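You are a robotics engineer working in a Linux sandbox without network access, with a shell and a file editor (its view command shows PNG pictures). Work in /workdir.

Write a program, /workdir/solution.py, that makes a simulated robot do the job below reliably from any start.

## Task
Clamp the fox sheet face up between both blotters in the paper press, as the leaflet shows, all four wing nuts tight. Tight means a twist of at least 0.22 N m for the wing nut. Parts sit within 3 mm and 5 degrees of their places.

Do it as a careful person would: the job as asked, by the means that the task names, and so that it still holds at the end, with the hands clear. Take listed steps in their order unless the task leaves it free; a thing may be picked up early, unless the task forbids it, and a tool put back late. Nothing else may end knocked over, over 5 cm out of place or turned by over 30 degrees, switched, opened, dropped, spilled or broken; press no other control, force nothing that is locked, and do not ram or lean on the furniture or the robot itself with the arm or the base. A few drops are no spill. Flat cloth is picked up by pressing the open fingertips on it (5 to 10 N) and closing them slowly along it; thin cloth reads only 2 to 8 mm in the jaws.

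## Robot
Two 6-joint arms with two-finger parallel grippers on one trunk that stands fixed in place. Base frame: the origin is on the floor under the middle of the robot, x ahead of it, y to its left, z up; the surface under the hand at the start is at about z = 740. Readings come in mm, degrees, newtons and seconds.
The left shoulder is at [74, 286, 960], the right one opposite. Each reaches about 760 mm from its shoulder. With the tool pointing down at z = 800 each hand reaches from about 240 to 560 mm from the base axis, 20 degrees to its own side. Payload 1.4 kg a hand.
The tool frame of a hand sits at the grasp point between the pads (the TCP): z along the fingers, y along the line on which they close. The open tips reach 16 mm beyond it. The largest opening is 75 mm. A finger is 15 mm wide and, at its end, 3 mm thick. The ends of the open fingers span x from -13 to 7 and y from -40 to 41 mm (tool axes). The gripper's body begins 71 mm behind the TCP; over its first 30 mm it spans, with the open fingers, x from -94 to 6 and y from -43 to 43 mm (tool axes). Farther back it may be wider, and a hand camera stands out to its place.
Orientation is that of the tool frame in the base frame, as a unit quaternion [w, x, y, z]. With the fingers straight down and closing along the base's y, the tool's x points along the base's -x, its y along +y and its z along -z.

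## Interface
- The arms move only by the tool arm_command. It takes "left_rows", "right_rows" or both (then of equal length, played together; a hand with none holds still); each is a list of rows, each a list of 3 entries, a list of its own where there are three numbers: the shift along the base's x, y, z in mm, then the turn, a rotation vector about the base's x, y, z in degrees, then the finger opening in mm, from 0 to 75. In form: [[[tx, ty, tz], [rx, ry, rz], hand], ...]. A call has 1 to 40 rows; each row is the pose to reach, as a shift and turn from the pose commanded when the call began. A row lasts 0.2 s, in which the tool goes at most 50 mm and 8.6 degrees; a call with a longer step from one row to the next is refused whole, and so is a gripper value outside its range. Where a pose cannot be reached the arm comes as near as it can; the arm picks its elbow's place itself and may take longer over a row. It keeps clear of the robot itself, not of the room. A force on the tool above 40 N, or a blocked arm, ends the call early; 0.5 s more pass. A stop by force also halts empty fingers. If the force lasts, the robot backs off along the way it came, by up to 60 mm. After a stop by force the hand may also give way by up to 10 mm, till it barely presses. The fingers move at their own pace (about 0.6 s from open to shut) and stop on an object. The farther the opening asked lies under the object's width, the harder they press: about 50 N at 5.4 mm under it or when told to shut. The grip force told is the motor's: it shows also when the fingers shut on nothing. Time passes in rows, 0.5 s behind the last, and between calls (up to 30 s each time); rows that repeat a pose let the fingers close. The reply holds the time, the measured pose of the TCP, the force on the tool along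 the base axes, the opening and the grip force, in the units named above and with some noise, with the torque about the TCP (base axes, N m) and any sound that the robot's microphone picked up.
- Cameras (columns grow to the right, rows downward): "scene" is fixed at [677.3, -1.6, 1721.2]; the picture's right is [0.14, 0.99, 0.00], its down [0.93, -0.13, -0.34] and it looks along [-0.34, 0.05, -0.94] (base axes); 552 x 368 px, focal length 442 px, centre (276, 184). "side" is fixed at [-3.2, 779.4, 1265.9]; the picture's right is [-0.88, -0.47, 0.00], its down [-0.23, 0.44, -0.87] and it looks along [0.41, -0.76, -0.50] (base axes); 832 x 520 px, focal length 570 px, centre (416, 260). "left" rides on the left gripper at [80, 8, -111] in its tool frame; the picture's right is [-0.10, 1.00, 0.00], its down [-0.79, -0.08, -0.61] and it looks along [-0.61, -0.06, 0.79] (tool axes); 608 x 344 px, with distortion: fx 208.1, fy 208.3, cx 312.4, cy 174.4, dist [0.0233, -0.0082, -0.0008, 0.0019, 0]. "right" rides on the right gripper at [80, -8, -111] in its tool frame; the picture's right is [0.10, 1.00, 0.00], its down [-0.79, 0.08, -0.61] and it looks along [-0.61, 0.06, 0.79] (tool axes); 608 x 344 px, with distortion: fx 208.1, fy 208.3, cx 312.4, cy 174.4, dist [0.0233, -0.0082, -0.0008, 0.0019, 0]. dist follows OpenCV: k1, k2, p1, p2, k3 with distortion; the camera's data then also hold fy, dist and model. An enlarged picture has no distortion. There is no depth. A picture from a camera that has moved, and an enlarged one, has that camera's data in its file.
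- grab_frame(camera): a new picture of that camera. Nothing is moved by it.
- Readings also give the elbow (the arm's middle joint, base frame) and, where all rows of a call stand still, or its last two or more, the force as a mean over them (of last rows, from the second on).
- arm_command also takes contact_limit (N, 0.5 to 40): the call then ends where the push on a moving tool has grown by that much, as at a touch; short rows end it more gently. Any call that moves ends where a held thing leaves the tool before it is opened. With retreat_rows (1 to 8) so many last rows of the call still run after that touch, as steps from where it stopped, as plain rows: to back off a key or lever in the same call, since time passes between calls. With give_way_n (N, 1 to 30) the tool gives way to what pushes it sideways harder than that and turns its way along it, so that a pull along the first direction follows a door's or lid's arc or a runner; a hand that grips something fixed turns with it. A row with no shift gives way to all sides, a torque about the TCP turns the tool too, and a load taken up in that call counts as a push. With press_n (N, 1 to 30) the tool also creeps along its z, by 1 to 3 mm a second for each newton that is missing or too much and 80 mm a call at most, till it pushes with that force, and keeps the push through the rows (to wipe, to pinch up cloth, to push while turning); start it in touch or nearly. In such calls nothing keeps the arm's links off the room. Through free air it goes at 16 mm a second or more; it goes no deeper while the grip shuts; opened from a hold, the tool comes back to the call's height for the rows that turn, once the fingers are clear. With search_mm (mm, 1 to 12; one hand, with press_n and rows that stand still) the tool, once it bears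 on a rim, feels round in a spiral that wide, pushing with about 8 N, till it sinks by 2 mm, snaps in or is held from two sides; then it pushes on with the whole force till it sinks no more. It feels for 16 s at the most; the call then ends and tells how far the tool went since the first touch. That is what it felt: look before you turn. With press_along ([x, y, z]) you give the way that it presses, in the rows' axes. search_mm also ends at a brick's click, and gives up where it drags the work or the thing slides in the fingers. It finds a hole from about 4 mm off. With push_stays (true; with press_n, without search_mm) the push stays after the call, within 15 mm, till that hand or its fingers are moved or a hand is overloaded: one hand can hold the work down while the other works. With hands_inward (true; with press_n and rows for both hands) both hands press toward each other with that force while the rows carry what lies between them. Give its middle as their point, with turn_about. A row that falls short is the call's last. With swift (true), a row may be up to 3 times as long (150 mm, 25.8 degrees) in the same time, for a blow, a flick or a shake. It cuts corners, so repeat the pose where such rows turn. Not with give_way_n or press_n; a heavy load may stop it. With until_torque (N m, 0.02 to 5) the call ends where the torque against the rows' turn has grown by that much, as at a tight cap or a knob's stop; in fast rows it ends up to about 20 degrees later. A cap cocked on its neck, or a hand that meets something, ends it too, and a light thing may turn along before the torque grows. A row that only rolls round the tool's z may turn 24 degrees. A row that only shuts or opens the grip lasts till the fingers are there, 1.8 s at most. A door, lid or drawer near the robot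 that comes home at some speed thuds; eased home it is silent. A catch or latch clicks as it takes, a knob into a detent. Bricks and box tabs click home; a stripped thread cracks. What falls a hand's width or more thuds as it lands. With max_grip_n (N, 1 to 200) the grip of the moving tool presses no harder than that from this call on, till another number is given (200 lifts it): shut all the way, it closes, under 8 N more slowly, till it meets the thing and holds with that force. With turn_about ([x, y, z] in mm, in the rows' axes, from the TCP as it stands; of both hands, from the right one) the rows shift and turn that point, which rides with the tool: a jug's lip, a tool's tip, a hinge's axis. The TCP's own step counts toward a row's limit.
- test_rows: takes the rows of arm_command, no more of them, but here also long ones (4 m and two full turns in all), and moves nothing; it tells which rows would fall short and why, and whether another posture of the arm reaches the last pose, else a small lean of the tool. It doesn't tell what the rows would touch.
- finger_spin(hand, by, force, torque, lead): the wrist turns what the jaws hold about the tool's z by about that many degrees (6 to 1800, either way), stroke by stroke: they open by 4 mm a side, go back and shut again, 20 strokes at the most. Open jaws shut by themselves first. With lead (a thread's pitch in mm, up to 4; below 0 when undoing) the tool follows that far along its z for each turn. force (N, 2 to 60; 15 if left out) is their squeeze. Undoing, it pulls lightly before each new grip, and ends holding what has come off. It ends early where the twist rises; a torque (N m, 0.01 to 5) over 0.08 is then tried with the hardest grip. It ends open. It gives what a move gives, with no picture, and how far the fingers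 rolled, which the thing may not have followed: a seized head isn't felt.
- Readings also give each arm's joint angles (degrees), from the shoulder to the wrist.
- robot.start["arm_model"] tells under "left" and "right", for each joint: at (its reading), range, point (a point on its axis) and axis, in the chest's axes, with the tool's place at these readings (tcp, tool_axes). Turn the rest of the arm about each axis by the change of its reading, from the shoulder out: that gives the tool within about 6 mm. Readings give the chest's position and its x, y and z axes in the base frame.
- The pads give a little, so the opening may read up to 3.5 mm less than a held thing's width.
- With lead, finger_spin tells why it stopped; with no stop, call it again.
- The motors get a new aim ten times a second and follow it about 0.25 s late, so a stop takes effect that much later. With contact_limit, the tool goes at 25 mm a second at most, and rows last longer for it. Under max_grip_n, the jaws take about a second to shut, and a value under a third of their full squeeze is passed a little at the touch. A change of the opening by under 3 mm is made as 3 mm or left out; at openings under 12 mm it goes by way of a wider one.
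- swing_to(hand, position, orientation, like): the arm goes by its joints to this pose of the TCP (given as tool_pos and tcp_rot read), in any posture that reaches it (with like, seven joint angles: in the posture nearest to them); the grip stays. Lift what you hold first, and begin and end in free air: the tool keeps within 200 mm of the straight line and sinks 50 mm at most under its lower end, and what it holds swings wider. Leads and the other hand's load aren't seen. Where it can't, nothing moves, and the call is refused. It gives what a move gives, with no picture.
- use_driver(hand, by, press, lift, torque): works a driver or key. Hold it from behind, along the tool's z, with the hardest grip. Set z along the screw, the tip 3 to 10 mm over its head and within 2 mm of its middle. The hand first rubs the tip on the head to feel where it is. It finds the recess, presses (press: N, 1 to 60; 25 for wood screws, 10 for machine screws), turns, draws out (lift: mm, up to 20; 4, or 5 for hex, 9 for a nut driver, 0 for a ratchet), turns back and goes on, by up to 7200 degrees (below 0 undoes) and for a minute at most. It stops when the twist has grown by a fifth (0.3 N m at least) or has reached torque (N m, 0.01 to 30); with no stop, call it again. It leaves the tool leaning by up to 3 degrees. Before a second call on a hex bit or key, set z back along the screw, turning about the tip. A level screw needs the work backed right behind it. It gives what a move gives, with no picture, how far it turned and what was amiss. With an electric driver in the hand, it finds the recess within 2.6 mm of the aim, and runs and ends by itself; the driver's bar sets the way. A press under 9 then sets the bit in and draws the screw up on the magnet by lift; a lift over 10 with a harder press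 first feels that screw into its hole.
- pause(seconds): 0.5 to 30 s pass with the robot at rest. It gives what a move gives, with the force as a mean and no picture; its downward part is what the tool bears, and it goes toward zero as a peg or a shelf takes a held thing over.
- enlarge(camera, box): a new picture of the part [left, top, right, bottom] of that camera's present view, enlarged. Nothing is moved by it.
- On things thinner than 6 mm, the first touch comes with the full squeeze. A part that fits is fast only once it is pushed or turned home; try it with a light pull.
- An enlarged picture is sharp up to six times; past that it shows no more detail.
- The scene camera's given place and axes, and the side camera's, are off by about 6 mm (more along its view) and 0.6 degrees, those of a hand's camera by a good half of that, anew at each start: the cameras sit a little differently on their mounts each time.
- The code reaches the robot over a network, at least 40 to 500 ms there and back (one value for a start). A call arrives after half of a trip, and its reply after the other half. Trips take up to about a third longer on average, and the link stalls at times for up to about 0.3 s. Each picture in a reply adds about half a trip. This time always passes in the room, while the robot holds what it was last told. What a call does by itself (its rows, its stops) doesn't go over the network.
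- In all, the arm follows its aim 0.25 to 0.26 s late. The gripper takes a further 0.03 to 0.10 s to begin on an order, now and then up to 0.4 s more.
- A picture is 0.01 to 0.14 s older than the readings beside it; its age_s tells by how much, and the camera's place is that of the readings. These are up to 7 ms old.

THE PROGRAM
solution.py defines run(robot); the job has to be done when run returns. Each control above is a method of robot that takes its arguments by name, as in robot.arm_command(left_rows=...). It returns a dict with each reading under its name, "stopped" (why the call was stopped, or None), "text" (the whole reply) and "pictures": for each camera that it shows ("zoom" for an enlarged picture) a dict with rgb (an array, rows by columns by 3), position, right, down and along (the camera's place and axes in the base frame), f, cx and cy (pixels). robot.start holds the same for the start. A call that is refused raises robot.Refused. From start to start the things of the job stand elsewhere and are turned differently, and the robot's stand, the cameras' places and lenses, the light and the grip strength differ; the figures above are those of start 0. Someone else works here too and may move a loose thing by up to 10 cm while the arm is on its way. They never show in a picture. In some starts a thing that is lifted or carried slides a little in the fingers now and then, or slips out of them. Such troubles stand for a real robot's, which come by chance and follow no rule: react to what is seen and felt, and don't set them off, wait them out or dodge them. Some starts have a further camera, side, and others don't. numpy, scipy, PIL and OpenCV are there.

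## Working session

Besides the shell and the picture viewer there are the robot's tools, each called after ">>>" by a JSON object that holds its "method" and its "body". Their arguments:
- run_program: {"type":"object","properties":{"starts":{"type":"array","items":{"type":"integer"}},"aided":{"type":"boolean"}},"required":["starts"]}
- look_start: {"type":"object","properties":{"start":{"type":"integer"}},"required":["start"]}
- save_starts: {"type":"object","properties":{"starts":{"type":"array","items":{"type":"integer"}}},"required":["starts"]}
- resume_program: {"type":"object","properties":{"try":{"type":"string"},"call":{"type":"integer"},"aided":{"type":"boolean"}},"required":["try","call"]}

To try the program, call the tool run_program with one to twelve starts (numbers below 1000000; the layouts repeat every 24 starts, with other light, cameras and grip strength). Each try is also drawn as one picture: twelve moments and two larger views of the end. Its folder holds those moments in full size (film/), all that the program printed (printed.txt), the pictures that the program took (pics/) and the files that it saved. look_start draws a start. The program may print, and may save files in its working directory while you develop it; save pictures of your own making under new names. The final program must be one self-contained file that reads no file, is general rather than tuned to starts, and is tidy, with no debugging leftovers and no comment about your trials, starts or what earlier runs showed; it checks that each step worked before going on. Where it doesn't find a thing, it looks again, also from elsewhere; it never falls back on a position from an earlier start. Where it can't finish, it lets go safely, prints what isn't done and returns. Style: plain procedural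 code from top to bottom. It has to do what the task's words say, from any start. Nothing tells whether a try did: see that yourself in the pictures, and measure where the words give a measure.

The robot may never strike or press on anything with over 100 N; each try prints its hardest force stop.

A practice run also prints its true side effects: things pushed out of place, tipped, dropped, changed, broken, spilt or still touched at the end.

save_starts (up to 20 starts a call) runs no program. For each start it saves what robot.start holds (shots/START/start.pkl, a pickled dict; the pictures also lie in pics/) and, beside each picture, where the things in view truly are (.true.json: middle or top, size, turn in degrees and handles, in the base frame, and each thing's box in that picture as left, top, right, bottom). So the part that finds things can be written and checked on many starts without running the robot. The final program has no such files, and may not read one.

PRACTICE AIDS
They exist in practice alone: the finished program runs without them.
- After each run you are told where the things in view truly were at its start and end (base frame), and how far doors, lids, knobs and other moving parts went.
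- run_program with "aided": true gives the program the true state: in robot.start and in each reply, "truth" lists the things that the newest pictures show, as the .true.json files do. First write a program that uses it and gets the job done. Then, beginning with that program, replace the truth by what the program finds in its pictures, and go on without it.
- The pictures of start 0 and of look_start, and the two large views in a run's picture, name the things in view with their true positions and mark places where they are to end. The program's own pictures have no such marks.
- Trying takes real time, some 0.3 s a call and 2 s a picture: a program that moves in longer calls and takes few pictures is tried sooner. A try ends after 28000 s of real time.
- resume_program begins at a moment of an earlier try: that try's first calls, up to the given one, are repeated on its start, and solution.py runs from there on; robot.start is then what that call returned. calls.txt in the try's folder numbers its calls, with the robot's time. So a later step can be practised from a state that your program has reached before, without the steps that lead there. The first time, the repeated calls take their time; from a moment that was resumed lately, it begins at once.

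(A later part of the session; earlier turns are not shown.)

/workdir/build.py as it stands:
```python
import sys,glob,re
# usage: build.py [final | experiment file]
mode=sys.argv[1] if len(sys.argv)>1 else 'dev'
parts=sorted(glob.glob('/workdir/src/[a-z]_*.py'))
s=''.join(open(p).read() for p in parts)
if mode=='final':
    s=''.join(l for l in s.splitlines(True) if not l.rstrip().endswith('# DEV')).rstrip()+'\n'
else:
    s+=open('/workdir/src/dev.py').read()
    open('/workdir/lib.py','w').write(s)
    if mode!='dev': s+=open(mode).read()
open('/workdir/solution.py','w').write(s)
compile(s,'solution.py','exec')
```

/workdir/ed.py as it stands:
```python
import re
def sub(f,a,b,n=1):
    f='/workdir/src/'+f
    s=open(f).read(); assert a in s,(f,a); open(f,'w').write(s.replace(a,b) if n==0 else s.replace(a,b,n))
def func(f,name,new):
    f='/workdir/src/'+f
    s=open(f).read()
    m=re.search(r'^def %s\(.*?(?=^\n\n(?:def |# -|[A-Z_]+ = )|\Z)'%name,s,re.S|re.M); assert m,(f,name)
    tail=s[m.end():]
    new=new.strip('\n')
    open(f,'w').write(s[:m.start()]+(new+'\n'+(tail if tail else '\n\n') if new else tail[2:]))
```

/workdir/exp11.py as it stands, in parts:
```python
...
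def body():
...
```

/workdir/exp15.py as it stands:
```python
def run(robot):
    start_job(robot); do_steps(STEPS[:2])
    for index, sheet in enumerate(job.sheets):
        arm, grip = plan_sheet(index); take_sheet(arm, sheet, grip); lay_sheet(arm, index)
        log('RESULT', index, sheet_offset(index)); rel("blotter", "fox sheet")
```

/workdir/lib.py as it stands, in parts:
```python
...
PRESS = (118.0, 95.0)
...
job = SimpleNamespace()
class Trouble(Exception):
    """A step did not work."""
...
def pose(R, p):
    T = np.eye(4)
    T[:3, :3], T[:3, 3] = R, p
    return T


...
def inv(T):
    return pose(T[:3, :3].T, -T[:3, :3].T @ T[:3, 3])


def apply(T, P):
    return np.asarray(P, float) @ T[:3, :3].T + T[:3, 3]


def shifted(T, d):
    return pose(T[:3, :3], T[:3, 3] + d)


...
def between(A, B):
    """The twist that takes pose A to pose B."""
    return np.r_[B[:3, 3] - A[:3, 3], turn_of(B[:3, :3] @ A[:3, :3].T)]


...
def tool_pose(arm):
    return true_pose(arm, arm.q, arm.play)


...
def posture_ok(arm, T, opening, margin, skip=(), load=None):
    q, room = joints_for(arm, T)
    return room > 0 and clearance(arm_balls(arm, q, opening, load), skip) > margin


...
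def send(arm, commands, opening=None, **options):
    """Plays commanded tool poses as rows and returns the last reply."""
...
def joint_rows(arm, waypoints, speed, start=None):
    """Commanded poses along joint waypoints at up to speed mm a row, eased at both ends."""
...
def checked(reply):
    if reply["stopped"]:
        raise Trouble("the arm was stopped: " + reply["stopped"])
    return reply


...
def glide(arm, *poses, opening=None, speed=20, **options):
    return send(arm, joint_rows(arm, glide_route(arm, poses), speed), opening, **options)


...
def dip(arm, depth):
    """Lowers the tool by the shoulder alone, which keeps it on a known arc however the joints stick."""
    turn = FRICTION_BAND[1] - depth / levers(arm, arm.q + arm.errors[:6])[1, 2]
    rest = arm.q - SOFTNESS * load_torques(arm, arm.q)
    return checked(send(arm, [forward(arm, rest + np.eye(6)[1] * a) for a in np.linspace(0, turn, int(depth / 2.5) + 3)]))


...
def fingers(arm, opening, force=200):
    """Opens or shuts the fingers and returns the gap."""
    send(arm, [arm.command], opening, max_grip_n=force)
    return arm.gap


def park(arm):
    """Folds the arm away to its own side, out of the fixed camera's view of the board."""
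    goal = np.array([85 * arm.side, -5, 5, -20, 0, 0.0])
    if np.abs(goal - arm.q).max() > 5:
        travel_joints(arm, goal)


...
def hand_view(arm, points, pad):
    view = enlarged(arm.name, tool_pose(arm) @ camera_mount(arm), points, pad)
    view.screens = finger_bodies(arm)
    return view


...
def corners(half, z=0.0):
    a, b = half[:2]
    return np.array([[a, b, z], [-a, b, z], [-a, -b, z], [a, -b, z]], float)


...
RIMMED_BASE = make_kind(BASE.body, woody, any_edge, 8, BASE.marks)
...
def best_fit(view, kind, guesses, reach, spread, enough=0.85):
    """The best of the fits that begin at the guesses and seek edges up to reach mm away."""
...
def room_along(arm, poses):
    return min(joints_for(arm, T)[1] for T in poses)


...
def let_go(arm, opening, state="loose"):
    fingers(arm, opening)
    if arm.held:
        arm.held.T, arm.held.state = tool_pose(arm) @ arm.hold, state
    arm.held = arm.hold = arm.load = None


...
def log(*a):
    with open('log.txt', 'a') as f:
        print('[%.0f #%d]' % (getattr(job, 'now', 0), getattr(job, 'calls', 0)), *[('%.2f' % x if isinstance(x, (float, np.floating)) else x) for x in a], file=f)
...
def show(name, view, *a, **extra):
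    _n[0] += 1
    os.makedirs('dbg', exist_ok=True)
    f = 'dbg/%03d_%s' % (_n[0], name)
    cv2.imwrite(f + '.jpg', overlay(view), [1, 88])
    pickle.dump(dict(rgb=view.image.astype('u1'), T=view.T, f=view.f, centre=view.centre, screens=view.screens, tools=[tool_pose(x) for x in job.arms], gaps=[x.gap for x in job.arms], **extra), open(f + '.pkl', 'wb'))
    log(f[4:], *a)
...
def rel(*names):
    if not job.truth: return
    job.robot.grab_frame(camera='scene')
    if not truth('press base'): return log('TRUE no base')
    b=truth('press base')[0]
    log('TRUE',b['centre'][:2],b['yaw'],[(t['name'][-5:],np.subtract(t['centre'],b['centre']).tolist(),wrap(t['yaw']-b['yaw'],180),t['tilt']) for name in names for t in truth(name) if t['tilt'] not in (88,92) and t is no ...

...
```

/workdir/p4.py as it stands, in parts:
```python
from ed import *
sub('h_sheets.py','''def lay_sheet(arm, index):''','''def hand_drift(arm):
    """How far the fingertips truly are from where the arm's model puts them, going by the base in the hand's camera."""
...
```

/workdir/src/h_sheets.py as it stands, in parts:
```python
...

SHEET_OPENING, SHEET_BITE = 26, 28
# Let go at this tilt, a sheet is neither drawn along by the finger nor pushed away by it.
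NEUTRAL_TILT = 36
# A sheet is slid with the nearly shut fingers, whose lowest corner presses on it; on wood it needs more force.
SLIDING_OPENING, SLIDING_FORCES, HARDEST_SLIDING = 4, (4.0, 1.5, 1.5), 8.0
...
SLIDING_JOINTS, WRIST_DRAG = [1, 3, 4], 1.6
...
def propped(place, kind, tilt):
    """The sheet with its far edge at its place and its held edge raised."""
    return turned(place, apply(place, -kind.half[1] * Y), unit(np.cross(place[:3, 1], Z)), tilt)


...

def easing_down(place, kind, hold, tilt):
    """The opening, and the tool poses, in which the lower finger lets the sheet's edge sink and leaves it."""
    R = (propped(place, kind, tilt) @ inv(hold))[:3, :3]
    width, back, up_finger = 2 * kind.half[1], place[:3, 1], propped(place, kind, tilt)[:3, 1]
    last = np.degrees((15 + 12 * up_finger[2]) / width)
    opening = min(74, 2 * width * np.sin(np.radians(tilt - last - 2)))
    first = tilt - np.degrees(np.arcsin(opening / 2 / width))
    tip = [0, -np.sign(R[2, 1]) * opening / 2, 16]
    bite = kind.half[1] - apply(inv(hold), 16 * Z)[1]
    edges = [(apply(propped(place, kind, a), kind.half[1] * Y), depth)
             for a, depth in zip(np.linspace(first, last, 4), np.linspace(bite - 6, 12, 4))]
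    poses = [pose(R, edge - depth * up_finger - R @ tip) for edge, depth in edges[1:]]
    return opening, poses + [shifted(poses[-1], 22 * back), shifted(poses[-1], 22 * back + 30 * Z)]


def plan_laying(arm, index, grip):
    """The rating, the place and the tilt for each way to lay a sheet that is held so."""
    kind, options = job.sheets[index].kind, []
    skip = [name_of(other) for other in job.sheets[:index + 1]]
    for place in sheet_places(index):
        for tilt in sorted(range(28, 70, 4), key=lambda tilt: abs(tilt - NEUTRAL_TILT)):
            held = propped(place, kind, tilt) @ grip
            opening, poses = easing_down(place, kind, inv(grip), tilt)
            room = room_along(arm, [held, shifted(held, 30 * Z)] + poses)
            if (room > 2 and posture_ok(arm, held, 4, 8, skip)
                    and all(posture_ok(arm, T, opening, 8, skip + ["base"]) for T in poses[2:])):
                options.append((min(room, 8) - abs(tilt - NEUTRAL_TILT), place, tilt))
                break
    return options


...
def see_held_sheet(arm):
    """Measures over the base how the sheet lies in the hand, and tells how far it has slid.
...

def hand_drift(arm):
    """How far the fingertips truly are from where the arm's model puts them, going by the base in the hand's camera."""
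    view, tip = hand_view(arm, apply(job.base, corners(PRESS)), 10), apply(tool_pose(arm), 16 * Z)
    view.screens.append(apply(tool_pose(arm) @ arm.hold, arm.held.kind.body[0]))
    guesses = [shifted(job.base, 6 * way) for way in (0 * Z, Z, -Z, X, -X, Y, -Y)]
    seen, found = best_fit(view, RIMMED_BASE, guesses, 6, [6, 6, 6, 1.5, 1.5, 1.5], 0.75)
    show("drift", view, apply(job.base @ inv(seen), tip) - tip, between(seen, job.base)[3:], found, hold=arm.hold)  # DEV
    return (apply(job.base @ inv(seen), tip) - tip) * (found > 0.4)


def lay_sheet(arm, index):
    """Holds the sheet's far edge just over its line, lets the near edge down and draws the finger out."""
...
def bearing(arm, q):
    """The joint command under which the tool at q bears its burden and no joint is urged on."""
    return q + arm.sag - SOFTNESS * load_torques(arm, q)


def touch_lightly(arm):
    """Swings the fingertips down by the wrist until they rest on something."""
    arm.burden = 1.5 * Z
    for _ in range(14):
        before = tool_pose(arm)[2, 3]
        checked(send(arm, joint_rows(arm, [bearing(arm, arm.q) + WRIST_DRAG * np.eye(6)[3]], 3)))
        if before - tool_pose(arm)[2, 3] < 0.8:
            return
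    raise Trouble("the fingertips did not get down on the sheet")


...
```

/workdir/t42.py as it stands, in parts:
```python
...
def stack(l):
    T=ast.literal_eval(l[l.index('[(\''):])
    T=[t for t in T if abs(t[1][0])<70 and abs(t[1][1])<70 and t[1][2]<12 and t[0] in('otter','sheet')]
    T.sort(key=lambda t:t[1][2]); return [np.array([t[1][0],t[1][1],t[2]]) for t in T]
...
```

```bash
cd /workdir && cp -r src src_bak_056 && python3 - <<'E'
from ed import *
sub('h_sheets.py','SHEET_OPENING, SHEET_BITE = 26, 28\n','''SHEET_OPENING, SHEET_BITE = 26, 28
# The lower finger lets a sheet sink between these openings, until its end is this high over the stack.
EASING_OPENINGS, FINGER_CLEAR = (42, 66), 3.5
''')
func('h_sheets.py','easing_down','''
def lower_finger(R, opening):
    """From the TCP to the end of the lower finger: the middle of its inner face, and how much lower it reaches."""
    return R @ [0, -np.sign(R[2, 1]) * opening / 2, 16], 3 * abs(R[2, 1]) + 6 * abs(R[2, 0])


def easing_down(place, kind, hold, tilt):
    """The tool pose in which the opened lower finger holds the sheet's edge by its very end, just over the stack."""
    R, up_finger = (propped(place, kind, tilt) @ inv(hold))[:3, :3], propped(place, kind, tilt)[:3, 1]
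    tip, under = lower_finger(R, EASING_OPENINGS[1])
    last = np.degrees((FINGER_CLEAR + under + 7 * up_finger[2]) / (2 * kind.half[1]))
    return pose(R, apply(propped(place, kind, last), kind.half[1] * Y) - 7 * up_finger - tip)


def way_out(T, place):
    return [shifted(T, back * place[:3, 1] + up * Z) for back, up in ((13, 1.5), (22, 8), (22, 40))]
''')
sub('h_sheets.py','''            opening, poses = easing_down(place, kind, inv(grip), tilt)
            room = room_along(arm, [held, shifted(held, 30 * Z)] + poses)
            if (room > 2 and posture_ok(arm, held, 4, 8, skip)
                    and all(posture_ok(arm, T, opening, 8, skip + ["base"]) for T in poses[2:])):
''','''            low = easing_down(place, kind, inv(grip), tilt)
            poses = [low] + way_out(low, place)
            room = room_along(arm, [held, shifted(held, 30 * Z)] + poses)
            if (room > 2 and posture_ok(arm, held, 4, 8, skip)
                    and all(posture_ok(arm, T, 72, 7, skip + ["base"]) for T in poses)):
''')
func('h_sheets.py','hand_drift','''
def height_error(arm):
    """How much higher the fingertips are than the arm's model says, going by the base in the hand's camera."""
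    view, tip = hand_view(arm, apply(job.base, corners(PRESS)), 10), apply(tool_pose(arm), 16 * Z)
    view.screens.append(apply(tool_pose(arm) @ arm.hold, arm.held.kind.body[0]))
    guesses = [shifted(job.base, 6 * way) for way in (0 * Z, Z, -Z, X, -X, Y, -Y)]
    seen, found = best_fit(view, RIMMED_BASE, guesses, 6, [6, 6, 6, 1.5, 1.5, 1.5], 0.75)
    show("drift", view, apply(job.base @ inv(seen), tip) - tip, between(seen, job.base)[3:], found, hold=arm.hold)  # DEV
    return np.clip((apply(job.base @ inv(seen), tip) - tip)[2], -8, 5) if found > 0.4 else -3


def ease_down(arm, place, tilt, error):
    """Lets the held edge sink on the lower finger, the last bit by the opening alone: a falling sheet shifts the others."""
    sheet, low = arm.held, easing_down(place, arm.held.kind, arm.hold, tilt)
    let_go(arm, EASING_OPENINGS[0], "laid")
    sheet.T = place
    checked(glide(arm, low, speed=10))
    above = between(low, tool_pose(arm))[2] + error
    if above > 4.5:
        dip(arm, above - 2)
        above = between(low, tool_pose(arm))[2] + error
    log("ease", between(low, tool_pose(arm)), above)  # DEV
    fingers(arm, EASING_OPENINGS[1] + 2 * above / abs(low[2, 1]))
    log("opened", between(low, tool_pose(arm)), arm.gap); rel("blotter", "fox sheet")  # DEV
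    way = way_out(tool_pose(arm), place)  # DEV
    checked(glide(arm, way[0], speed=6)); log("out", between(way[0], tool_pose(arm)))  # DEV
    return checked(glide(arm, *way[1:], speed=6))  # DEV
    checked(glide(arm, *way_out(tool_pose(arm), place), speed=6))
''')
sub('h_sheets.py','''    hand_drift(arm)
    see_held_sheet(arm)
    log("model", between(job.base, tool_pose(arm) @ arm.hold)[:3] - [0, 0, 5.5]); rel("blotter", "fox sheet")  # DEV
    checked(glide(arm, shifted(wanted, 2.5 * Z) @ inv(arm.hold), speed=4))
    log("touch", between(wanted, tool_pose(arm) @ arm.hold), arm.force)  # DEV
    opening, poses = easing_down(place, sheet.kind, arm.hold, tilt)
    let_go(arm, opening, "laid")
    sheet.T = place
    checked(glide(arm, *poses, speed=10))
    park(arm)
''','''    error = height_error(arm)
    see_held_sheet(arm)
    checked(glide(arm, shifted(wanted, (2.5 - max(0, error)) * Z) @ inv(arm.hold), speed=4))
    log("touch", between(wanted, tool_pose(arm) @ arm.hold), arm.force)  # DEV
    ease_down(arm, place, tilt, error)
    park(arm)
''')
func('h_sheets.py','touch_lightly','''
def touch_lightly(arm, height):
    """Swings the fingertips down by the wrist until they rest on something, which is expected with the TCP that high."""
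    arm.burden, lead = 1.5 * Z, WRIST_DRAG
    for _ in range(18):
        before = tool_pose(arm)[2, 3]
        checked(send(arm, joint_rows(arm, [bearing(arm, arm.q) + lead * np.eye(6)[3]], 3)))
        if before - tool_pose(arm)[2, 3] < 0.8:
            if before < height + 2.5 or lead > WRIST_DRAG + 1.2:
                return
            lead += 0.7
    raise Trouble("the fingertips did not get down on the sheet")
''')
sub('h_sheets.py','    touch_lightly(arm)\n','    touch_lightly(arm, T[2, 3])\n')
E
python3 build.py exp15.py && cat t9.py | head -40
```

```text
# dry run of the planners on all layouts
from off import *
import time,sys
def sim(s):
    setup(s);after_sheets();job.seats=new_seats();job.home=None;home=job.base
    job.plate.T=plate_place();job.plate.state='laid'
    ev=[]
    for a in job.arms: a.errors[12]=float(os.environ.get('DX',0))
    lib.log=lambda *a:None;lib.snapshot=lambda *a:None
    def pick(arm,part,turn,lean):
        T=grip_pose(part,turn,lean);arm.held=part;part.state='held';carry(arm,inv(T)@part.T);ev.append(arm.name[0].upper()+('w' if part.kind is WASHER else 'n')+('' if lean==11 else str(lean)));return True
    def fw(arm,seat,yaw):
        w=arm.held;w.T=flat(*stud_tip(seat)-(bare_length(seat)-4)*Z);w.state='on';seat.washer=w;arm.held=arm.load=None;ev[-1]+='>%d'%seat.index
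    def sn(arm,seat):
        n=arm.held;n.T=flat(*stud_tip(seat)-9*Z);n.state='on';seat.nut=n;seat.down=True;arm.held=arm.load=None;ev[-1]+='>%d'%seat.index
    def sd(arm,T):
        p=arm.held;t=tilt_of(T@arm.hold);p.T=levelled(T@arm.hold,BOARD_Z-underside(p.kind));p.state='loose';arm.held=arm.load=None;ev[-1]+='~t%.0f'%t
    def dp(t):
        ev.append("TOW(%.0f,%.0f,%.0f)"%tuple(between(job.base,t)[[0,1,5]]));job.home=home;press_is_at(t)
    lib.survey=lambda:None
    lib.pick_small,lib.fit_washer,lib.start_nut,lib.set_down,lib.tow_press=pick,fw,sn,sd,dp
    t0=time.time()
    try:
        put_washers();put_nuts()
        if job.home is not None: ev.append("back "+plan_slide(job.home)[0].name)
    except Trouble as e: ev.append('TROUBLE '+str(e))
    print(s,' '.join(ev),'%.0fs'%(time.time()-t0),flush=True)
for s in map(int,sys.argv[1:]): sim(s)
```

>>> {"method": "run_program", "body": {"starts": [84,85,86,87,88,89,90,91,92,93,94,95], "aided": true}}

```text
start 84: the program ran to its end; ended at 263 s after 156 calls; force stops 0; side effects: none; picture: runs/057_start84/film.png
truly, at the start (base frame, mm): press base middle [458.0, 200.0, 776.0], turned -90.0 degrees; blotter middle [483.0, -58.0, 815.0], turned 90.0 degrees; fox sheet middle [483.0, -11.0, 805.0], turned -90.0 degrees; blotter middle [483.0, -108.0, 815.0], turned 90.0 degrees; press plate middle [478.0, 549.0, 767.0], turned 30.0 degrees; spacer washer middle [532.0, 332.0, 752.0], turned -164.0 degrees; spacer washer middle [422.0, 333.0, 752.0], turned 34.0 degrees; spacer washer middle [311.0, 481.0, 752.0], turned 90.0 degrees; spacer washer middle [282.0, 570.0, 752.0], turned -98.0 degrees; wing nut middle [326.0, 40.0, 758.0], turned 160.0 degrees; wing nut middle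 [326.0, -22.0, 758.0], turned 175.0 degrees; wing nut middle [326.0, -84.0, 758.0], turned -170.0 degrees; wing nut middle [333.0, -152.0, 756.0], turned 136.0 degrees; press drawing board middle [438.0, 200.0, 744.0], turned -90.0 degrees; sheet holder middle [483.0, -60.0, 762.0], turned -90.0 degrees; leaflet middle [740.0, 233.0, 873.0], turned -89.0 degrees
truly, at the end (base frame, mm): press base middle [458.0, 200.0, 776.0], turned -90.0 degrees; blotter middle [457.0, 197.0, 771.0], turned -90.0 degrees; fox sheet middle [457.0, 203.0, 772.0], turned -90.0 degrees; blotter middle [459.0, 209.0, 774.0], turned -89.0 degrees; press plate middle [478.0, 549.0, 767.0], turned 30.0 degrees; spacer washer middle [532.0, 332.0, 752.0], turned -164.0 degrees; spacer washer middle [422.0, 333.0, 752.0], turned 34.0 degrees; spacer washer middle [311.0, 481.0, 752.0], turned 90.0 degrees; spacer washer middle [282.0, 570.0, 752.0], turned -98.0 degrees; wing nut middle [326.0, 40.0, 758.0], turned 160.0 degrees; wing nut middle [326.0, -22.0, 758.0], turned 175.0 degrees; wing nut middle [326.0, -84.0, 758.0], turned -170.0 degrees; wing nut middle [335.0, -153.0, 756.0], turned 136.0 degrees; folded shirt middle [403.0, -545.0, 771.0], turned -89.0 degrees; folded shirt middle [413.0, -540.0, 750.0], turned -91.0 degrees

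start 85: the program ran to its end; ended at 193 s after 159 calls; force stops 0; side effects: none; picture: runs/057_start85/film.png
truly, at the start (base frame, mm): press base middle [458.0, 100.0, 776.0], turned -90.0 degrees; blotter middle [483.0, -158.0, 815.0], turned 90.0 degrees; fox sheet middle [483.0, -111.0, 805.0], turned -90.0 degrees; blotter middle [483.0, -208.0, 815.0], turned 90.0 degrees; press plate middle [473.0, 355.0, 767.0], turned -90.0 degrees; spacer washer middle [306.0, 54.0, 752.0], turned -90.0 degrees; spacer washer middle [275.0, 499.0, 749.0], turned -2.0 degrees; spacer washer middle [285.0, 427.0, 752.0], turned -39.0 degrees; spacer washer middle [474.0, 229.0, 752.0], turned 137.0 degrees; wing nut middle [337.0, -82.0, 756.0], turned 178.0 degrees; wing nut middle [343.0, -128.0, 756.0], turned -35.0 degrees; wing nut middle [326.0, -184.0, 758.0], turned -170.0 degrees; wing nut middle [326.0, -246.0, 758.0], turned -155.0 degrees; press drawing board middle [438.0, 100.0, 744.0], turned -90.0 degrees; sheet holder middle [483.0, -160.0, 762.0], turned -90.0 degrees; leaflet middle [730.0, 184.0, 873.0], turned -92.0 degrees
truly, at the end (base frame, mm): press base middle [458.0, 100.0, 776.0], turned -90.0 degrees; blotter middle [458.0, 102.0, 771.0], turned -90.0 degrees; fox sheet middle [457.0, 101.0, 772.0], turned -90.0 degrees; blotter middle [457.0, 101.0, 774.0], turned -90.0 degrees; press plate middle [473.0, 355.0, 767.0], turned -90.0 degrees; spacer washer middle [306.0, 54.0, 752.0], turned -90.0 degrees; spacer washer middle [275.0, 499.0, 749.0], turned -2.0 degrees; spacer washer middle [285.0, 427.0, 752.0], turned -39.0 degrees; spacer washer middle [474.0, 229.0, 752.0], turned 137.0 degrees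; wing nut middle [339.0, -82.0, 756.0], turned 178.0 degrees; wing nut middle [346.0, -130.0, 756.0], turned -35.0 degrees; wing nut middle [326.0, -184.0, 758.0], turned -170.0 degrees; wing nut middle [326.0, -246.0, 758.0], turned -155.0 degrees; folded shirt middle [403.0, -645.0, 771.0], turned -89.0 degrees; folded shirt middle [413.0, -640.0, 750.0], turned -91.0 degrees

start 86: the program crashed; ended at 121 s after 80 calls; force stops 0; side effects: none; picture: runs/057_start86/film.png
truly, at the start (base frame, mm): press base middle [508.0, 0.0, 776.0], turned -90.0 degrees; blotter middle [533.0, -258.0, 815.0], turned 90.0 degrees; fox sheet middle [533.0, -211.0, 805.0], turned -90.0 degrees; blotter middle [533.0, -308.0, 815.0], turned 90.0 degrees; press plate middle [549.0, 335.0, 767.0], turned -2.0 degrees; spacer washer middle [329.0, 111.0, 752.0], turned -10.0 degrees; spacer washer middle [392.0, 127.0, 752.0], turned -15.0 degrees; spacer washer middle [446.0, 125.0, 752.0], turned 70.0 degrees; spacer washer middle [371.0, 316.0, 752.0], turned -23.0 degrees; wing nut middle [376.0, -160.0, 758.0], turned 160.0 degrees; wing nut middle [354.0, -243.0, 756.0], turned 154.0 degrees; wing nut middle [376.0, -284.0, 758.0], turned -170.0 degrees; wing nut middle [376.0, -346.0, 758.0], turned -155.0 degrees; sheet holder middle [533.0, -260.0, 762.0], turned -90.0 degrees; press drawing board middle [488.0, 0.0, 744.0], turned -90.0 degrees
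truly, at the end (base frame, mm): press base middle [508.0, 0.0, 776.0], turned -90.0 degrees; blotter middle [507.0, 31.0, 771.0], turned -88.0 degrees; fox sheet middle [533.0, -212.0, 805.0], turned -90.0 degrees; blotter middle [533.0, -308.0, 815.0], turned 90.0 degrees; press plate middle [549.0, 335.0, 767.0], turned -2.0 degrees; spacer washer middle [329.0, 111.0, 752.0], turned -10.0 degrees; spacer washer middle [392.0, 127.0, 752.0], turned -15.0 degrees; spacer washer middle [446.0, 125.0, 752.0], turned 70.0 degrees; spacer washer middle [371.0, 316.0, 752.0], turned -23.0 degrees; wing nut middle [376.0, -160.0, 758.0], turned 160.0 degrees; wing nut middle [356.0, -244.0, 756.0], turned 154.0 degrees; wing nut middle [376.0, -284.0, 758.0], turned -170.0 degrees; wing nut middle [376.0, -346.0, 758.0], turned -155.0 degrees; press drawing board middle [488.0, 0.0, 744.0], turned -90.0 degrees; sheet holder middle [533.0, -260.0, 762.0], turned -90.0 degrees; leaflet middle [783.0, 116.0, 873.0], turned -93.0 degrees
Traceback (most recent call last):
  File "solution.py", line 3079, in run
    arm, grip = plan_sheet(index); take_sheet(arm, sheet, grip); lay_sheet(arm, index)
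                                                                 ~~~~~~~~~^^^^^^^^^^^^
  File "solution.py", line 1621, in lay_sheet
    checked(glide(arm, T, speed=10))
    ~~~~~~~^^^^^^^^^^^^^^^^^^^^^^^^^
  File "solution.py", line 409, in checked
    raise Trouble("the arm was stopped: " + reply["stopped"])
<run_path>.Trouble: the arm was stopped: stopped in row 5 (right hand): the held thing left the tool; the commanded pose is now the measured one

start 87: the program crashed; ended at 107 s after 95 calls; force stops 0; side effects: none; picture: runs/057_start87/film.png
truly, at the start (base frame, mm): press base middle [508.0, 50.0, 776.0], turned -90.0 degrees; blotter middle [533.0, -208.0, 815.0], turned 90.0 degrees; fox sheet middle [533.0, -161.0, 805.0], turned -90.0 degrees; blotter middle [533.0, -258.0, 815.0], turned 90.0 degrees; press plate middle [523.0, 305.0, 767.0], turned -90.0 degrees; spacer washer middle [415.0, 430.0, 752.0], turned 80.0 degrees; spacer washer middle [370.0, 173.0, 752.0], turned 65.0 degrees; spacer washer middle [335.0, 438.0, 752.0], turned 2.0 degrees; spacer washer middle [477.0, 173.0, 752.0], turned 155.0 degrees; wing nut middle [376.0, -110.0, 758.0], turned 160.0 degrees; wing nut middle [376.0, -172.0, 758.0], turned 175.0 degrees; wing nut middle [376.0, -234.0, 758.0], turned -170.0 degrees; wing nut middle [384.0, -306.0, 756.0], turned -57.0 degrees; sheet holder middle [533.0, -210.0, 762.0], turned -90.0 degrees; press drawing board middle [488.0, 50.0, 744.0], turned -90.0 degrees
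truly, at the end (base frame, mm): press base middle [508.0, 50.0, 776.0], turned -90.0 degrees; blotter middle [504.0, 51.0, 771.0], turned -91.0 degrees; fox sheet middle [533.0, -162.0, 805.0], turned -90.0 degrees; blotter middle [533.0, -258.0, 815.0], turned 90.0 degrees; press plate middle [523.0, 305.0, 767.0], turned -90.0 degrees; spacer washer middle [415.0, 430.0, 752.0], turned 80.0 degrees; spacer washer middle [370.0, 173.0, 752.0], turned 65.0 degrees; spacer washer middle [335.0, 438.0, 752.0], turned 2.0 degrees; spacer washer middle [477.0, 173.0, 752.0], turned 155.0 degrees; wing nut middle [376.0, -110.0, 758.0], turned 160.0 degrees; wing nut middle [376.0, -172.0, 758.0], turned 175.0 degrees; wing nut middle [376.0, -234.0, 758.0], turned -170.0 degrees; wing nut middle [386.0, -308.0, 756.0], turned -57.0 degrees
Traceback (most recent call last):
  File "solution.py", line 3080, in run
    log('RESULT', index, sheet_offset(index)); rel("blotter", "fox sheet")
                         ~~~~~~~~~~~~^^^^^^^
  File "solution.py", line 1693, in sheet_offset
    check_base()
    ~~~~~~~~~~^^
  File "solution.py", line 1574, in check_base
    raise Trouble("the base is not where it was")
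<run_path>.Trouble: the base is not where it was

start 88: the program ran to its end; ended at 238 s after 157 calls; force stops 0; side effects: none; picture: runs/057_start88/film.png
truly, at the start (base frame, mm): press base middle [458.0, 50.0, 776.0], turned -90.0 degrees; blotter middle [483.0, -208.0, 815.0], turned 90.0 degrees; fox sheet middle [483.0, -161.0, 805.0], turned -90.0 degrees; blotter middle [483.0, -258.0, 815.0], turned 90.0 degrees; press plate middle [510.0, 300.0, 767.0], turned 3.0 degrees; spacer washer middle [273.0, 221.0, 749.0], turned -74.0 degrees; spacer washer middle [311.0, 273.0, 752.0], turned 90.0 degrees; spacer washer middle [320.0, 448.0, 750.0], turned -138.0 degrees; spacer washer middle [286.0, 394.0, 752.0], turned -94.0 degrees; wing nut middle [326.0, -110.0, 758.0], turned 160.0 degrees; wing nut middle [326.0, -172.0, 758.0], turned 175.0 degrees; wing nut middle [326.0, -234.0, 758.0], turned -170.0 degrees; wing nut middle [326.0, -296.0, 758.0], turned -155.0 degrees; press drawing board middle [438.0, 50.0, 744.0], turned -90.0 degrees; sheet holder middle [483.0, -210.0, 762.0], turned -90.0 degrees; leaflet middle [751.0, 135.0, 873.0], turned -92.0 degrees
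truly, at the end (base frame, mm): press base middle [458.0, 50.0, 776.0], turned -90.0 degrees; blotter middle [459.0, 50.0, 771.0], turned -90.0 degrees; fox sheet middle [451.0, 51.0, 772.0], turned -94.0 degrees; blotter middle [458.0, 50.0, 774.0], turned -91.0 degrees; press plate middle [510.0, 300.0, 767.0], turned 3.0 degrees; spacer washer middle [273.0, 221.0, 749.0], turned -74.0 degrees; spacer washer middle [311.0, 273.0, 752.0], turned 90.0 degrees; spacer washer middle [320.0, 449.0, 750.0], turned -138.0 degrees; spacer washer middle [286.0, 394.0, 752.0], turned -94.0 degrees; wing nut middle [326.0, -110.0, 758.0], turned 160.0 degrees; wing nut middle [326.0, -172.0, 758.0], turned 175.0 degrees; wing nut middle [326.0, -234.0, 758.0], turned -170.0 degrees; wing nut middle [326.0, -296.0, 758.0], turned -155.0 degrees; folded shirt middle [403.0, -695.0, 771.0], turned -89.0 degrees; folded shirt middle [413.0, -691.0, 750.0], turned -91.0 degrees

start 89: the program ran to its end; ended at 194 s after 159 calls; force stops 0; side effects: none; picture: runs/057_start89/film.png
truly, at the start (base frame, mm): press base middle [508.0, 100.0, 776.0], turned -90.0 degrees; blotter middle [533.0, -158.0, 815.0], turned 90.0 degrees; fox sheet middle [533.0, -111.0, 805.0], turned -90.0 degrees; blotter middle [533.0, -208.0, 815.0], turned 90.0 degrees; press plate middle [523.0, 355.0, 767.0], turned -90.0 degrees; spacer washer middle [529.0, 234.0, 752.0], turned -180.0 degrees; spacer washer middle [463.0, 485.0, 752.0], turned -31.0 degrees; spacer washer middle [370.0, 222.0, 752.0], turned -111.0 degrees; spacer washer middle [332.0, 363.0, 752.0], turned 3.0 degrees; wing nut middle [376.0, -60.0, 758.0], turned 160.0 degrees; wing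 nut middle [389.0, -133.0, 756.0], turned -134.0 degrees; wing nut middle [367.0, -174.0, 756.0], turned -5.0 degrees; wing nut middle [376.0, -246.0, 758.0], turned -155.0 degrees; press drawing board middle [488.0, 100.0, 744.0], turned -90.0 degrees; folded shirt middle [453.0, -645.0, 771.0], turned -89.0 degrees; folded shirt middle [463.0, -641.0, 750.0], turned -91.0 degrees
truly, at the end (base frame, mm): press base middle [508.0, 100.0, 776.0], turned -90.0 degrees; blotter middle [507.0, 103.0, 771.0], turned -91.0 degrees; fox sheet middle [507.0, 102.0, 772.0], turned -91.0 degrees; blotter middle [508.0, 104.0, 774.0], turned -90.0 degrees; press plate middle [523.0, 355.0, 767.0], turned -90.0 degrees; spacer washer middle [529.0, 234.0, 752.0], turned 180.0 degrees; spacer washer middle [463.0, 485.0, 752.0], turned -31.0 degrees; spacer washer middle [370.0, 222.0, 752.0], turned -111.0 degrees; spacer washer middle [332.0, 363.0, 752.0], turned 3.0 degrees; wing nut middle [376.0, -60.0, 758.0], turned 160.0 degrees; wing nut middle [390.0, -131.0, 756.0], turned -134.0 degrees; wing nut middle [370.0, -174.0, 756.0], turned -5.0 degrees; wing nut middle [376.0, -246.0, 758.0], turned -155.0 degrees

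start 90: the program ran to its end; ended at 198 s after 159 calls; force stops 0; side effects: none; picture: runs/057_start90/film.png
truly, at the start (base frame, mm): press base middle [508.0, 150.0, 776.0], turned -90.0 degrees; blotter middle [533.0, -108.0, 815.0], turned 90.0 degrees; fox sheet middle [533.0, -61.0, 805.0], turned -90.0 degrees; blotter middle [533.0, -158.0, 815.0], turned 90.0 degrees; press plate middle [523.0, 405.0, 767.0], turned -90.0 degrees; spacer washer middle [342.0, 367.0, 752.0], turned -121.0 degrees; spacer washer middle [503.0, 537.0, 752.0], turned 112.0 degrees; spacer washer middle [324.0, 220.0, 750.0], turned -84.0 degrees; spacer washer middle [393.0, 529.0, 752.0], turned -25.0 degrees; wing nut middle [378.0, 5.0, 756.0], turned 72.0 degrees; wing nut middle [376.0, -72.0, 758.0], turned 175.0 degrees; wing nut middle [376.0, -134.0, 758.0], turned -170.0 degrees; wing nut middle [376.0, -196.0, 758.0], turned -155.0 degrees; press drawing board middle [488.0, 150.0, 744.0], turned -90.0 degrees; folded shirt middle [453.0, -595.0, 771.0], turned -89.0 degrees; folded shirt middle [463.0, -591.0, 750.0], turned -91.0 degrees
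truly, at the end (base frame, mm): press base middle [508.0, 150.0, 776.0], turned -90.0 degrees; blotter middle [507.0, 154.0, 771.0], turned -91.0 degrees; fox sheet middle [507.0, 152.0, 772.0], turned -90.0 degrees; blotter middle [509.0, 154.0, 774.0], turned -90.0 degrees; press plate middle [523.0, 405.0, 767.0], turned -90.0 degrees; spacer washer middle [342.0, 367.0, 752.0], turned -121.0 degrees; spacer washer middle [503.0, 537.0, 752.0], turned 112.0 degrees; spacer washer middle [324.0, 220.0, 750.0], turned -84.0 degrees; spacer washer middle [393.0, 529.0, 752.0], turned -25.0 degrees; wing nut middle [377.0, 3.0, 756.0], turned 72.0 degrees; wing nut middle [376.0, -72.0, 758.0], turned 175.0 degrees; wing nut middle [376.0, -134.0, 758.0], turned -170.0 degrees; wing nut middle [376.0, -196.0, 758.0], turned -155.0 degrees; folded shirt middle [453.0, -595.0, 771.0], turned -89.0 degrees

start 91: the program ran to its end; ended at 188 s after 161 calls; force stops 0; side effects: none; picture: runs/057_start91/film.png
truly, at the start (base frame, mm): press base middle [458.0, 50.0, 776.0], turned -90.0 degrees; blotter middle [483.0, -208.0, 815.0], turned 90.0 degrees; fox sheet middle [483.0, -161.0, 805.0], turned -90.0 degrees; blotter middle [483.0, -258.0, 815.0], turned 90.0 degrees; press plate middle [519.0, 295.0, 767.0], turned 2.0 degrees; spacer washer middle [386.0, 428.0, 752.0], turned 63.0 degrees; spacer washer middle [303.0, 426.0, 752.0], turned 31.0 degrees; spacer washer middle [341.0, 184.0, 752.0], turned -142.0 degrees; spacer washer middle [275.0, 193.0, 750.0], turned 136.0 degrees; wing nut middle [326.0, -110.0, 758.0], turned 160.0 degrees; wing nut middle [326.0, -172.0, 758.0], turned 175.0 degrees; wing nut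 middle [326.0, -234.0, 758.0], turned -170.0 degrees; wing nut middle [312.0, -315.0, 756.0], turned -179.0 degrees; sheet holder middle [483.0, -210.0, 762.0], turned -90.0 degrees; press drawing board middle [438.0, 50.0, 744.0], turned -90.0 degrees
truly, at the end (base frame, mm): press base middle [458.0, 50.0, 776.0], turned -90.0 degrees; blotter middle [456.0, 51.0, 771.0], turned -91.0 degrees; fox sheet middle [459.0, 52.0, 772.0], turned -90.0 degrees; blotter middle [458.0, 51.0, 774.0], turned -90.0 degrees; press plate middle [519.0, 295.0, 767.0], turned 2.0 degrees; spacer washer middle [386.0, 428.0, 752.0], turned 63.0 degrees; spacer washer middle [303.0, 426.0, 752.0], turned 31.0 degrees; spacer washer middle [341.0, 184.0, 752.0], turned -142.0 degrees; spacer washer middle [274.0, 193.0, 750.0], turned 137.0 degrees; wing nut middle [326.0, -110.0, 758.0], turned 160.0 degrees; wing nut middle [326.0, -172.0, 758.0], turned 175.0 degrees; wing nut middle [326.0, -234.0, 758.0], turned -170.0 degrees; wing nut middle [315.0, -315.0, 756.0], turned -179.0 degrees; folded shirt middle [403.0, -695.0, 771.0], turned -89.0 degrees; folded shirt middle [413.0, -690.0, 750.0], turned -91.0 degrees

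start 92: the program ran to its end; ended at 178 s after 150 calls; force stops 0; side effects: none; picture: runs/057_start92/film.png
truly, at the start (base frame, mm): press base middle [466.0, 19.0, 776.0], turned -89.0 degrees; blotter middle [483.0, -208.0, 815.0], turned 90.0 degrees; fox sheet middle [483.0, -161.0, 805.0], turned -90.0 degrees; blotter middle [483.0, -258.0, 815.0], turned 90.0 degrees; press plate middle [481.0, 369.0, 767.0], turned -176.0 degrees; spacer washer middle [274.0, 245.0, 750.0], turned 97.0 degrees; spacer washer middle [493.0, 209.0, 752.0], turned 146.0 degrees; spacer washer middle [447.0, 212.0, 752.0], turned -120.0 degrees; spacer washer middle [326.0, 214.0, 752.0], turned 163.0 degrees; wing nut middle [326.0, -110.0, 758.0], turned 160.0 degrees; wing nut middle [326.0, -172.0, 758.0], turned 175.0 degrees; wing nut middle [309.0, -216.0, 756.0], turned -65.0 degrees; wing nut middle [328.0, -280.0, 756.0], turned -84.0 degrees; press drawing board middle [438.0, 50.0, 744.0], turned -90.0 degrees; folded shirt middle [403.0, -695.0, 771.0], turned -89.0 degrees; folded shirt middle [413.0, -690.0, 750.0], turned -91.0 degrees
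truly, at the end (base frame, mm): press base middle [466.0, 19.0, 776.0], turned -89.0 degrees; blotter middle [467.0, 24.0, 771.0], turned -88.0 degrees; fox sheet middle [464.0, 22.0, 772.0], turned -90.0 degrees; blotter middle [468.0, 20.0, 774.0], turned -89.0 degrees; press plate middle [481.0, 369.0, 767.0], turned -176.0 degrees; spacer washer middle [274.0, 245.0, 750.0], turned 98.0 degrees; spacer washer middle [493.0, 209.0, 752.0], turned 146.0 degrees; spacer washer middle [447.0, 212.0, 752.0], turned -120.0 degrees; spacer washer middle [326.0, 214.0, 752.0], turned 163.0 degrees; wing nut middle [326.0, -110.0, 758.0], turned 160.0 degrees; wing nut middle [326.0, -172.0, 758.0], turned 175.0 degrees; wing nut middle [310.0, -218.0, 756.0], turned -65.0 degrees; wing nut middle [328.0, -282.0, 756.0], turned -84.0 degrees; folded shirt middle [403.0, -695.0, 771.0], turned -89.0 degrees; folded shirt middle [413.0, -690.0, 750.0], turned -91.0 degrees

start 93: the program ran to its end; ended at 209 s after 170 calls; force stops 0; side effects: none; picture: runs/057_start93/film.png
truly, at the start (base frame, mm): press base middle [558.0, 50.0, 776.0], turned -90.0 degrees; blotter middle [583.0, -208.0, 815.0], turned 90.0 degrees; fox sheet middle [583.0, -161.0, 805.0], turned -90.0 degrees; blotter middle [583.0, -258.0, 815.0], turned 90.0 degrees; press plate middle [540.0, 258.0, 767.0], turned 92.0 degrees; spacer washer middle [469.0, 449.0, 750.0], turned -118.0 degrees; spacer washer middle [396.0, 437.0, 752.0], turned 159.0 degrees; spacer washer middle [397.0, 74.0, 752.0], turned 99.0 degrees; spacer washer middle [530.0, 449.0, 750.0], turned -57.0 degrees; wing nut middle [426.0, -110.0, 758.0], turned 160.0 degrees; wing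 nut middle [425.0, -189.0, 756.0], turned 91.0 degrees; wing nut middle [426.0, -234.0, 758.0], turned -170.0 degrees; wing nut middle [426.0, -296.0, 758.0], turned -155.0 degrees; sheet holder middle [583.0, -210.0, 762.0], turned -90.0 degrees; press drawing board middle [538.0, 50.0, 744.0], turned -90.0 degrees
truly, at the end (base frame, mm): press base middle [558.0, 50.0, 776.0], turned -90.0 degrees; blotter middle [556.0, 51.0, 771.0], turned -90.0 degrees; fox sheet middle [554.0, 49.0, 772.0], turned -92.0 degrees; blotter middle [558.0, 56.0, 774.0], turned -89.0 degrees; press plate middle [540.0, 258.0, 767.0], turned 92.0 degrees; spacer washer middle [469.0, 450.0, 749.0], turned -118.0 degrees; spacer washer middle [396.0, 437.0, 752.0], turned 159.0 degrees; spacer washer middle [397.0, 74.0, 752.0], turned 99.0 degrees; spacer washer middle [530.0, 449.0, 750.0], turned -57.0 degrees; wing nut middle [426.0, -110.0, 758.0], turned 160.0 degrees; wing nut middle [425.0, -191.0, 756.0], turned 91.0 degrees; wing nut middle [426.0, -234.0, 758.0], turned -170.0 degrees; wing nut middle [426.0, -296.0, 758.0], turned -155.0 degrees

start 94: the program ran to its end; ended at 190 s after 150 calls; force stops 0; side effects: none; picture: runs/057_start94/film.png
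truly, at the start (base frame, mm): press base middle [433.0, 144.0, 776.0], turned 179.0 degrees; blotter middle [483.0, -108.0, 815.0], turned 90.0 degrees; fox sheet middle [483.0, -61.0, 805.0], turned -90.0 degrees; blotter middle [483.0, -158.0, 815.0], turned 90.0 degrees; press plate middle [498.0, 431.0, 767.0], turned -170.0 degrees; spacer washer middle [325.0, 481.0, 752.0], turned -121.0 degrees; spacer washer middle [351.0, 336.0, 752.0], turned 56.0 degrees; spacer washer middle [300.0, 223.0, 752.0], turned -87.0 degrees; spacer washer middle [274.0, 388.0, 750.0], turned 90.0 degrees; wing nut middle [334.0, -39.0, 756.0], turned -6.0 degrees; wing nut middle [326.0, -72.0, 758.0], turned 175.0 degrees; wing nut middle [326.0, -134.0, 758.0], turned -170.0 degrees; wing nut middle [326.0, -180.0, 756.0], turned -162.0 degrees; press drawing board middle [438.0, 150.0, 744.0], turned -90.0 degrees; sheet holder middle [483.0, -110.0, 762.0], turned -90.0 degrees; leaflet middle [732.0, 149.0, 873.0], turned -90.0 degrees
truly, at the end (base frame, mm): press base middle [433.0, 144.0, 776.0], turned 179.0 degrees; blotter middle [434.0, 144.0, 771.0], turned 180.0 degrees; fox sheet middle [433.0, 145.0, 772.0], turned 179.0 degrees; blotter middle [444.0, 145.0, 774.0], turned 180.0 degrees; press plate middle [498.0, 431.0, 767.0], turned -170.0 degrees; spacer washer middle [325.0, 481.0, 752.0], turned -121.0 degrees; spacer washer middle [351.0, 336.0, 752.0], turned 56.0 degrees; spacer washer middle [300.0, 223.0, 752.0], turned -87.0 degrees; spacer washer middle [274.0, 388.0, 750.0], turned 90.0 degrees; wing nut middle [337.0, -39.0, 756.0], turned -6.0 degrees; wing nut middle [326.0, -72.0, 758.0], turned 175.0 degrees; wing nut middle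 [326.0, -134.0, 758.0], turned -170.0 degrees; wing nut middle [328.0, -179.0, 756.0], turned -163.0 degrees; folded shirt middle [403.0, -595.0, 771.0], turned -89.0 degrees; folded shirt middle [413.0, -591.0, 750.0], turned -91.0 degrees

start 95: the program crashed; ended at 195 s after 158 calls; force stops 0; side effects: none; picture: runs/057_start95/film.png
truly, at the start (base frame, mm): press base middle [532.0, 166.0, 776.0], turned 75.0 degrees; blotter middle [583.0, -108.0, 815.0], turned 90.0 degrees; fox sheet middle [583.0, -61.0, 805.0], turned -90.0 degrees; blotter middle [583.0, -158.0, 815.0], turned 90.0 degrees; press plate middle [573.0, 405.0, 767.0], turned -90.0 degrees; spacer washer middle [392.0, 496.0, 752.0], turned 5.0 degrees; spacer washer middle [461.0, 531.0, 752.0], turned -157.0 degrees; spacer washer middle [405.0, 366.0, 752.0], turned -55.0 degrees; spacer washer middle [417.0, 419.0, 752.0], turned 179.0 degrees; wing nut middle [426.0, -10.0, 758.0], turned 160.0 degrees; wing nut middle [426.0, -72.0, 758.0], turned 175.0 degrees; wing nut middle [426.0, -134.0, 758.0], turned -170.0 degrees; wing nut middle [442.0, -212.0, 756.0], turned 35.0 degrees; folded shirt middle [503.0, -594.0, 771.0], turned -89.0 degrees; folded shirt middle [513.0, -590.0, 750.0], turned -91.0 degrees; press drawing board middle [538.0, 150.0, 744.0], turned -90.0 degrees
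truly, at the end (base frame, mm): press base middle [532.0, 166.0, 776.0], turned 75.0 degrees; blotter middle [532.0, 168.0, 771.0], turned -105.0 degrees; fox sheet middle [532.0, 167.0, 772.0], turned -105.0 degrees; blotter middle [528.0, 172.0, 774.0], turned -106.0 degrees; press plate middle [573.0, 405.0, 767.0], turned -90.0 degrees; spacer washer middle [392.0, 496.0, 752.0], turned 5.0 degrees; spacer washer middle [461.0, 531.0, 752.0], turned -157.0 degrees; spacer washer middle [405.0, 366.0, 752.0], turned -55.0 degrees; spacer washer middle [417.0, 419.0, 752.0], turned 179.0 degrees; wing nut middle [426.0, -10.0, 758.0], turned 160.0 degrees; wing nut middle [426.0, -72.0, 758.0], turned 175.0 degrees; wing nut middle [426.0, -134.0, 758.0], turned -170.0 degrees; wing nut middle [444.0, -211.0, 756.0], turned 35.0 degrees
Traceback (most recent call last):
  File "solution.py", line 3080, in run
    log('RESULT', index, sheet_offset(index)); rel("blotter", "fox sheet")
                         ~~~~~~~~~~~~^^^^^^^
  File "solution.py", line 1693, in sheet_offset
    check_base()
    ~~~~~~~~~~^^
  File "solution.py", line 1574, in check_base
    raise Trouble("the base is not where it was")
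<run_path>.Trouble: the base is not where it was
```

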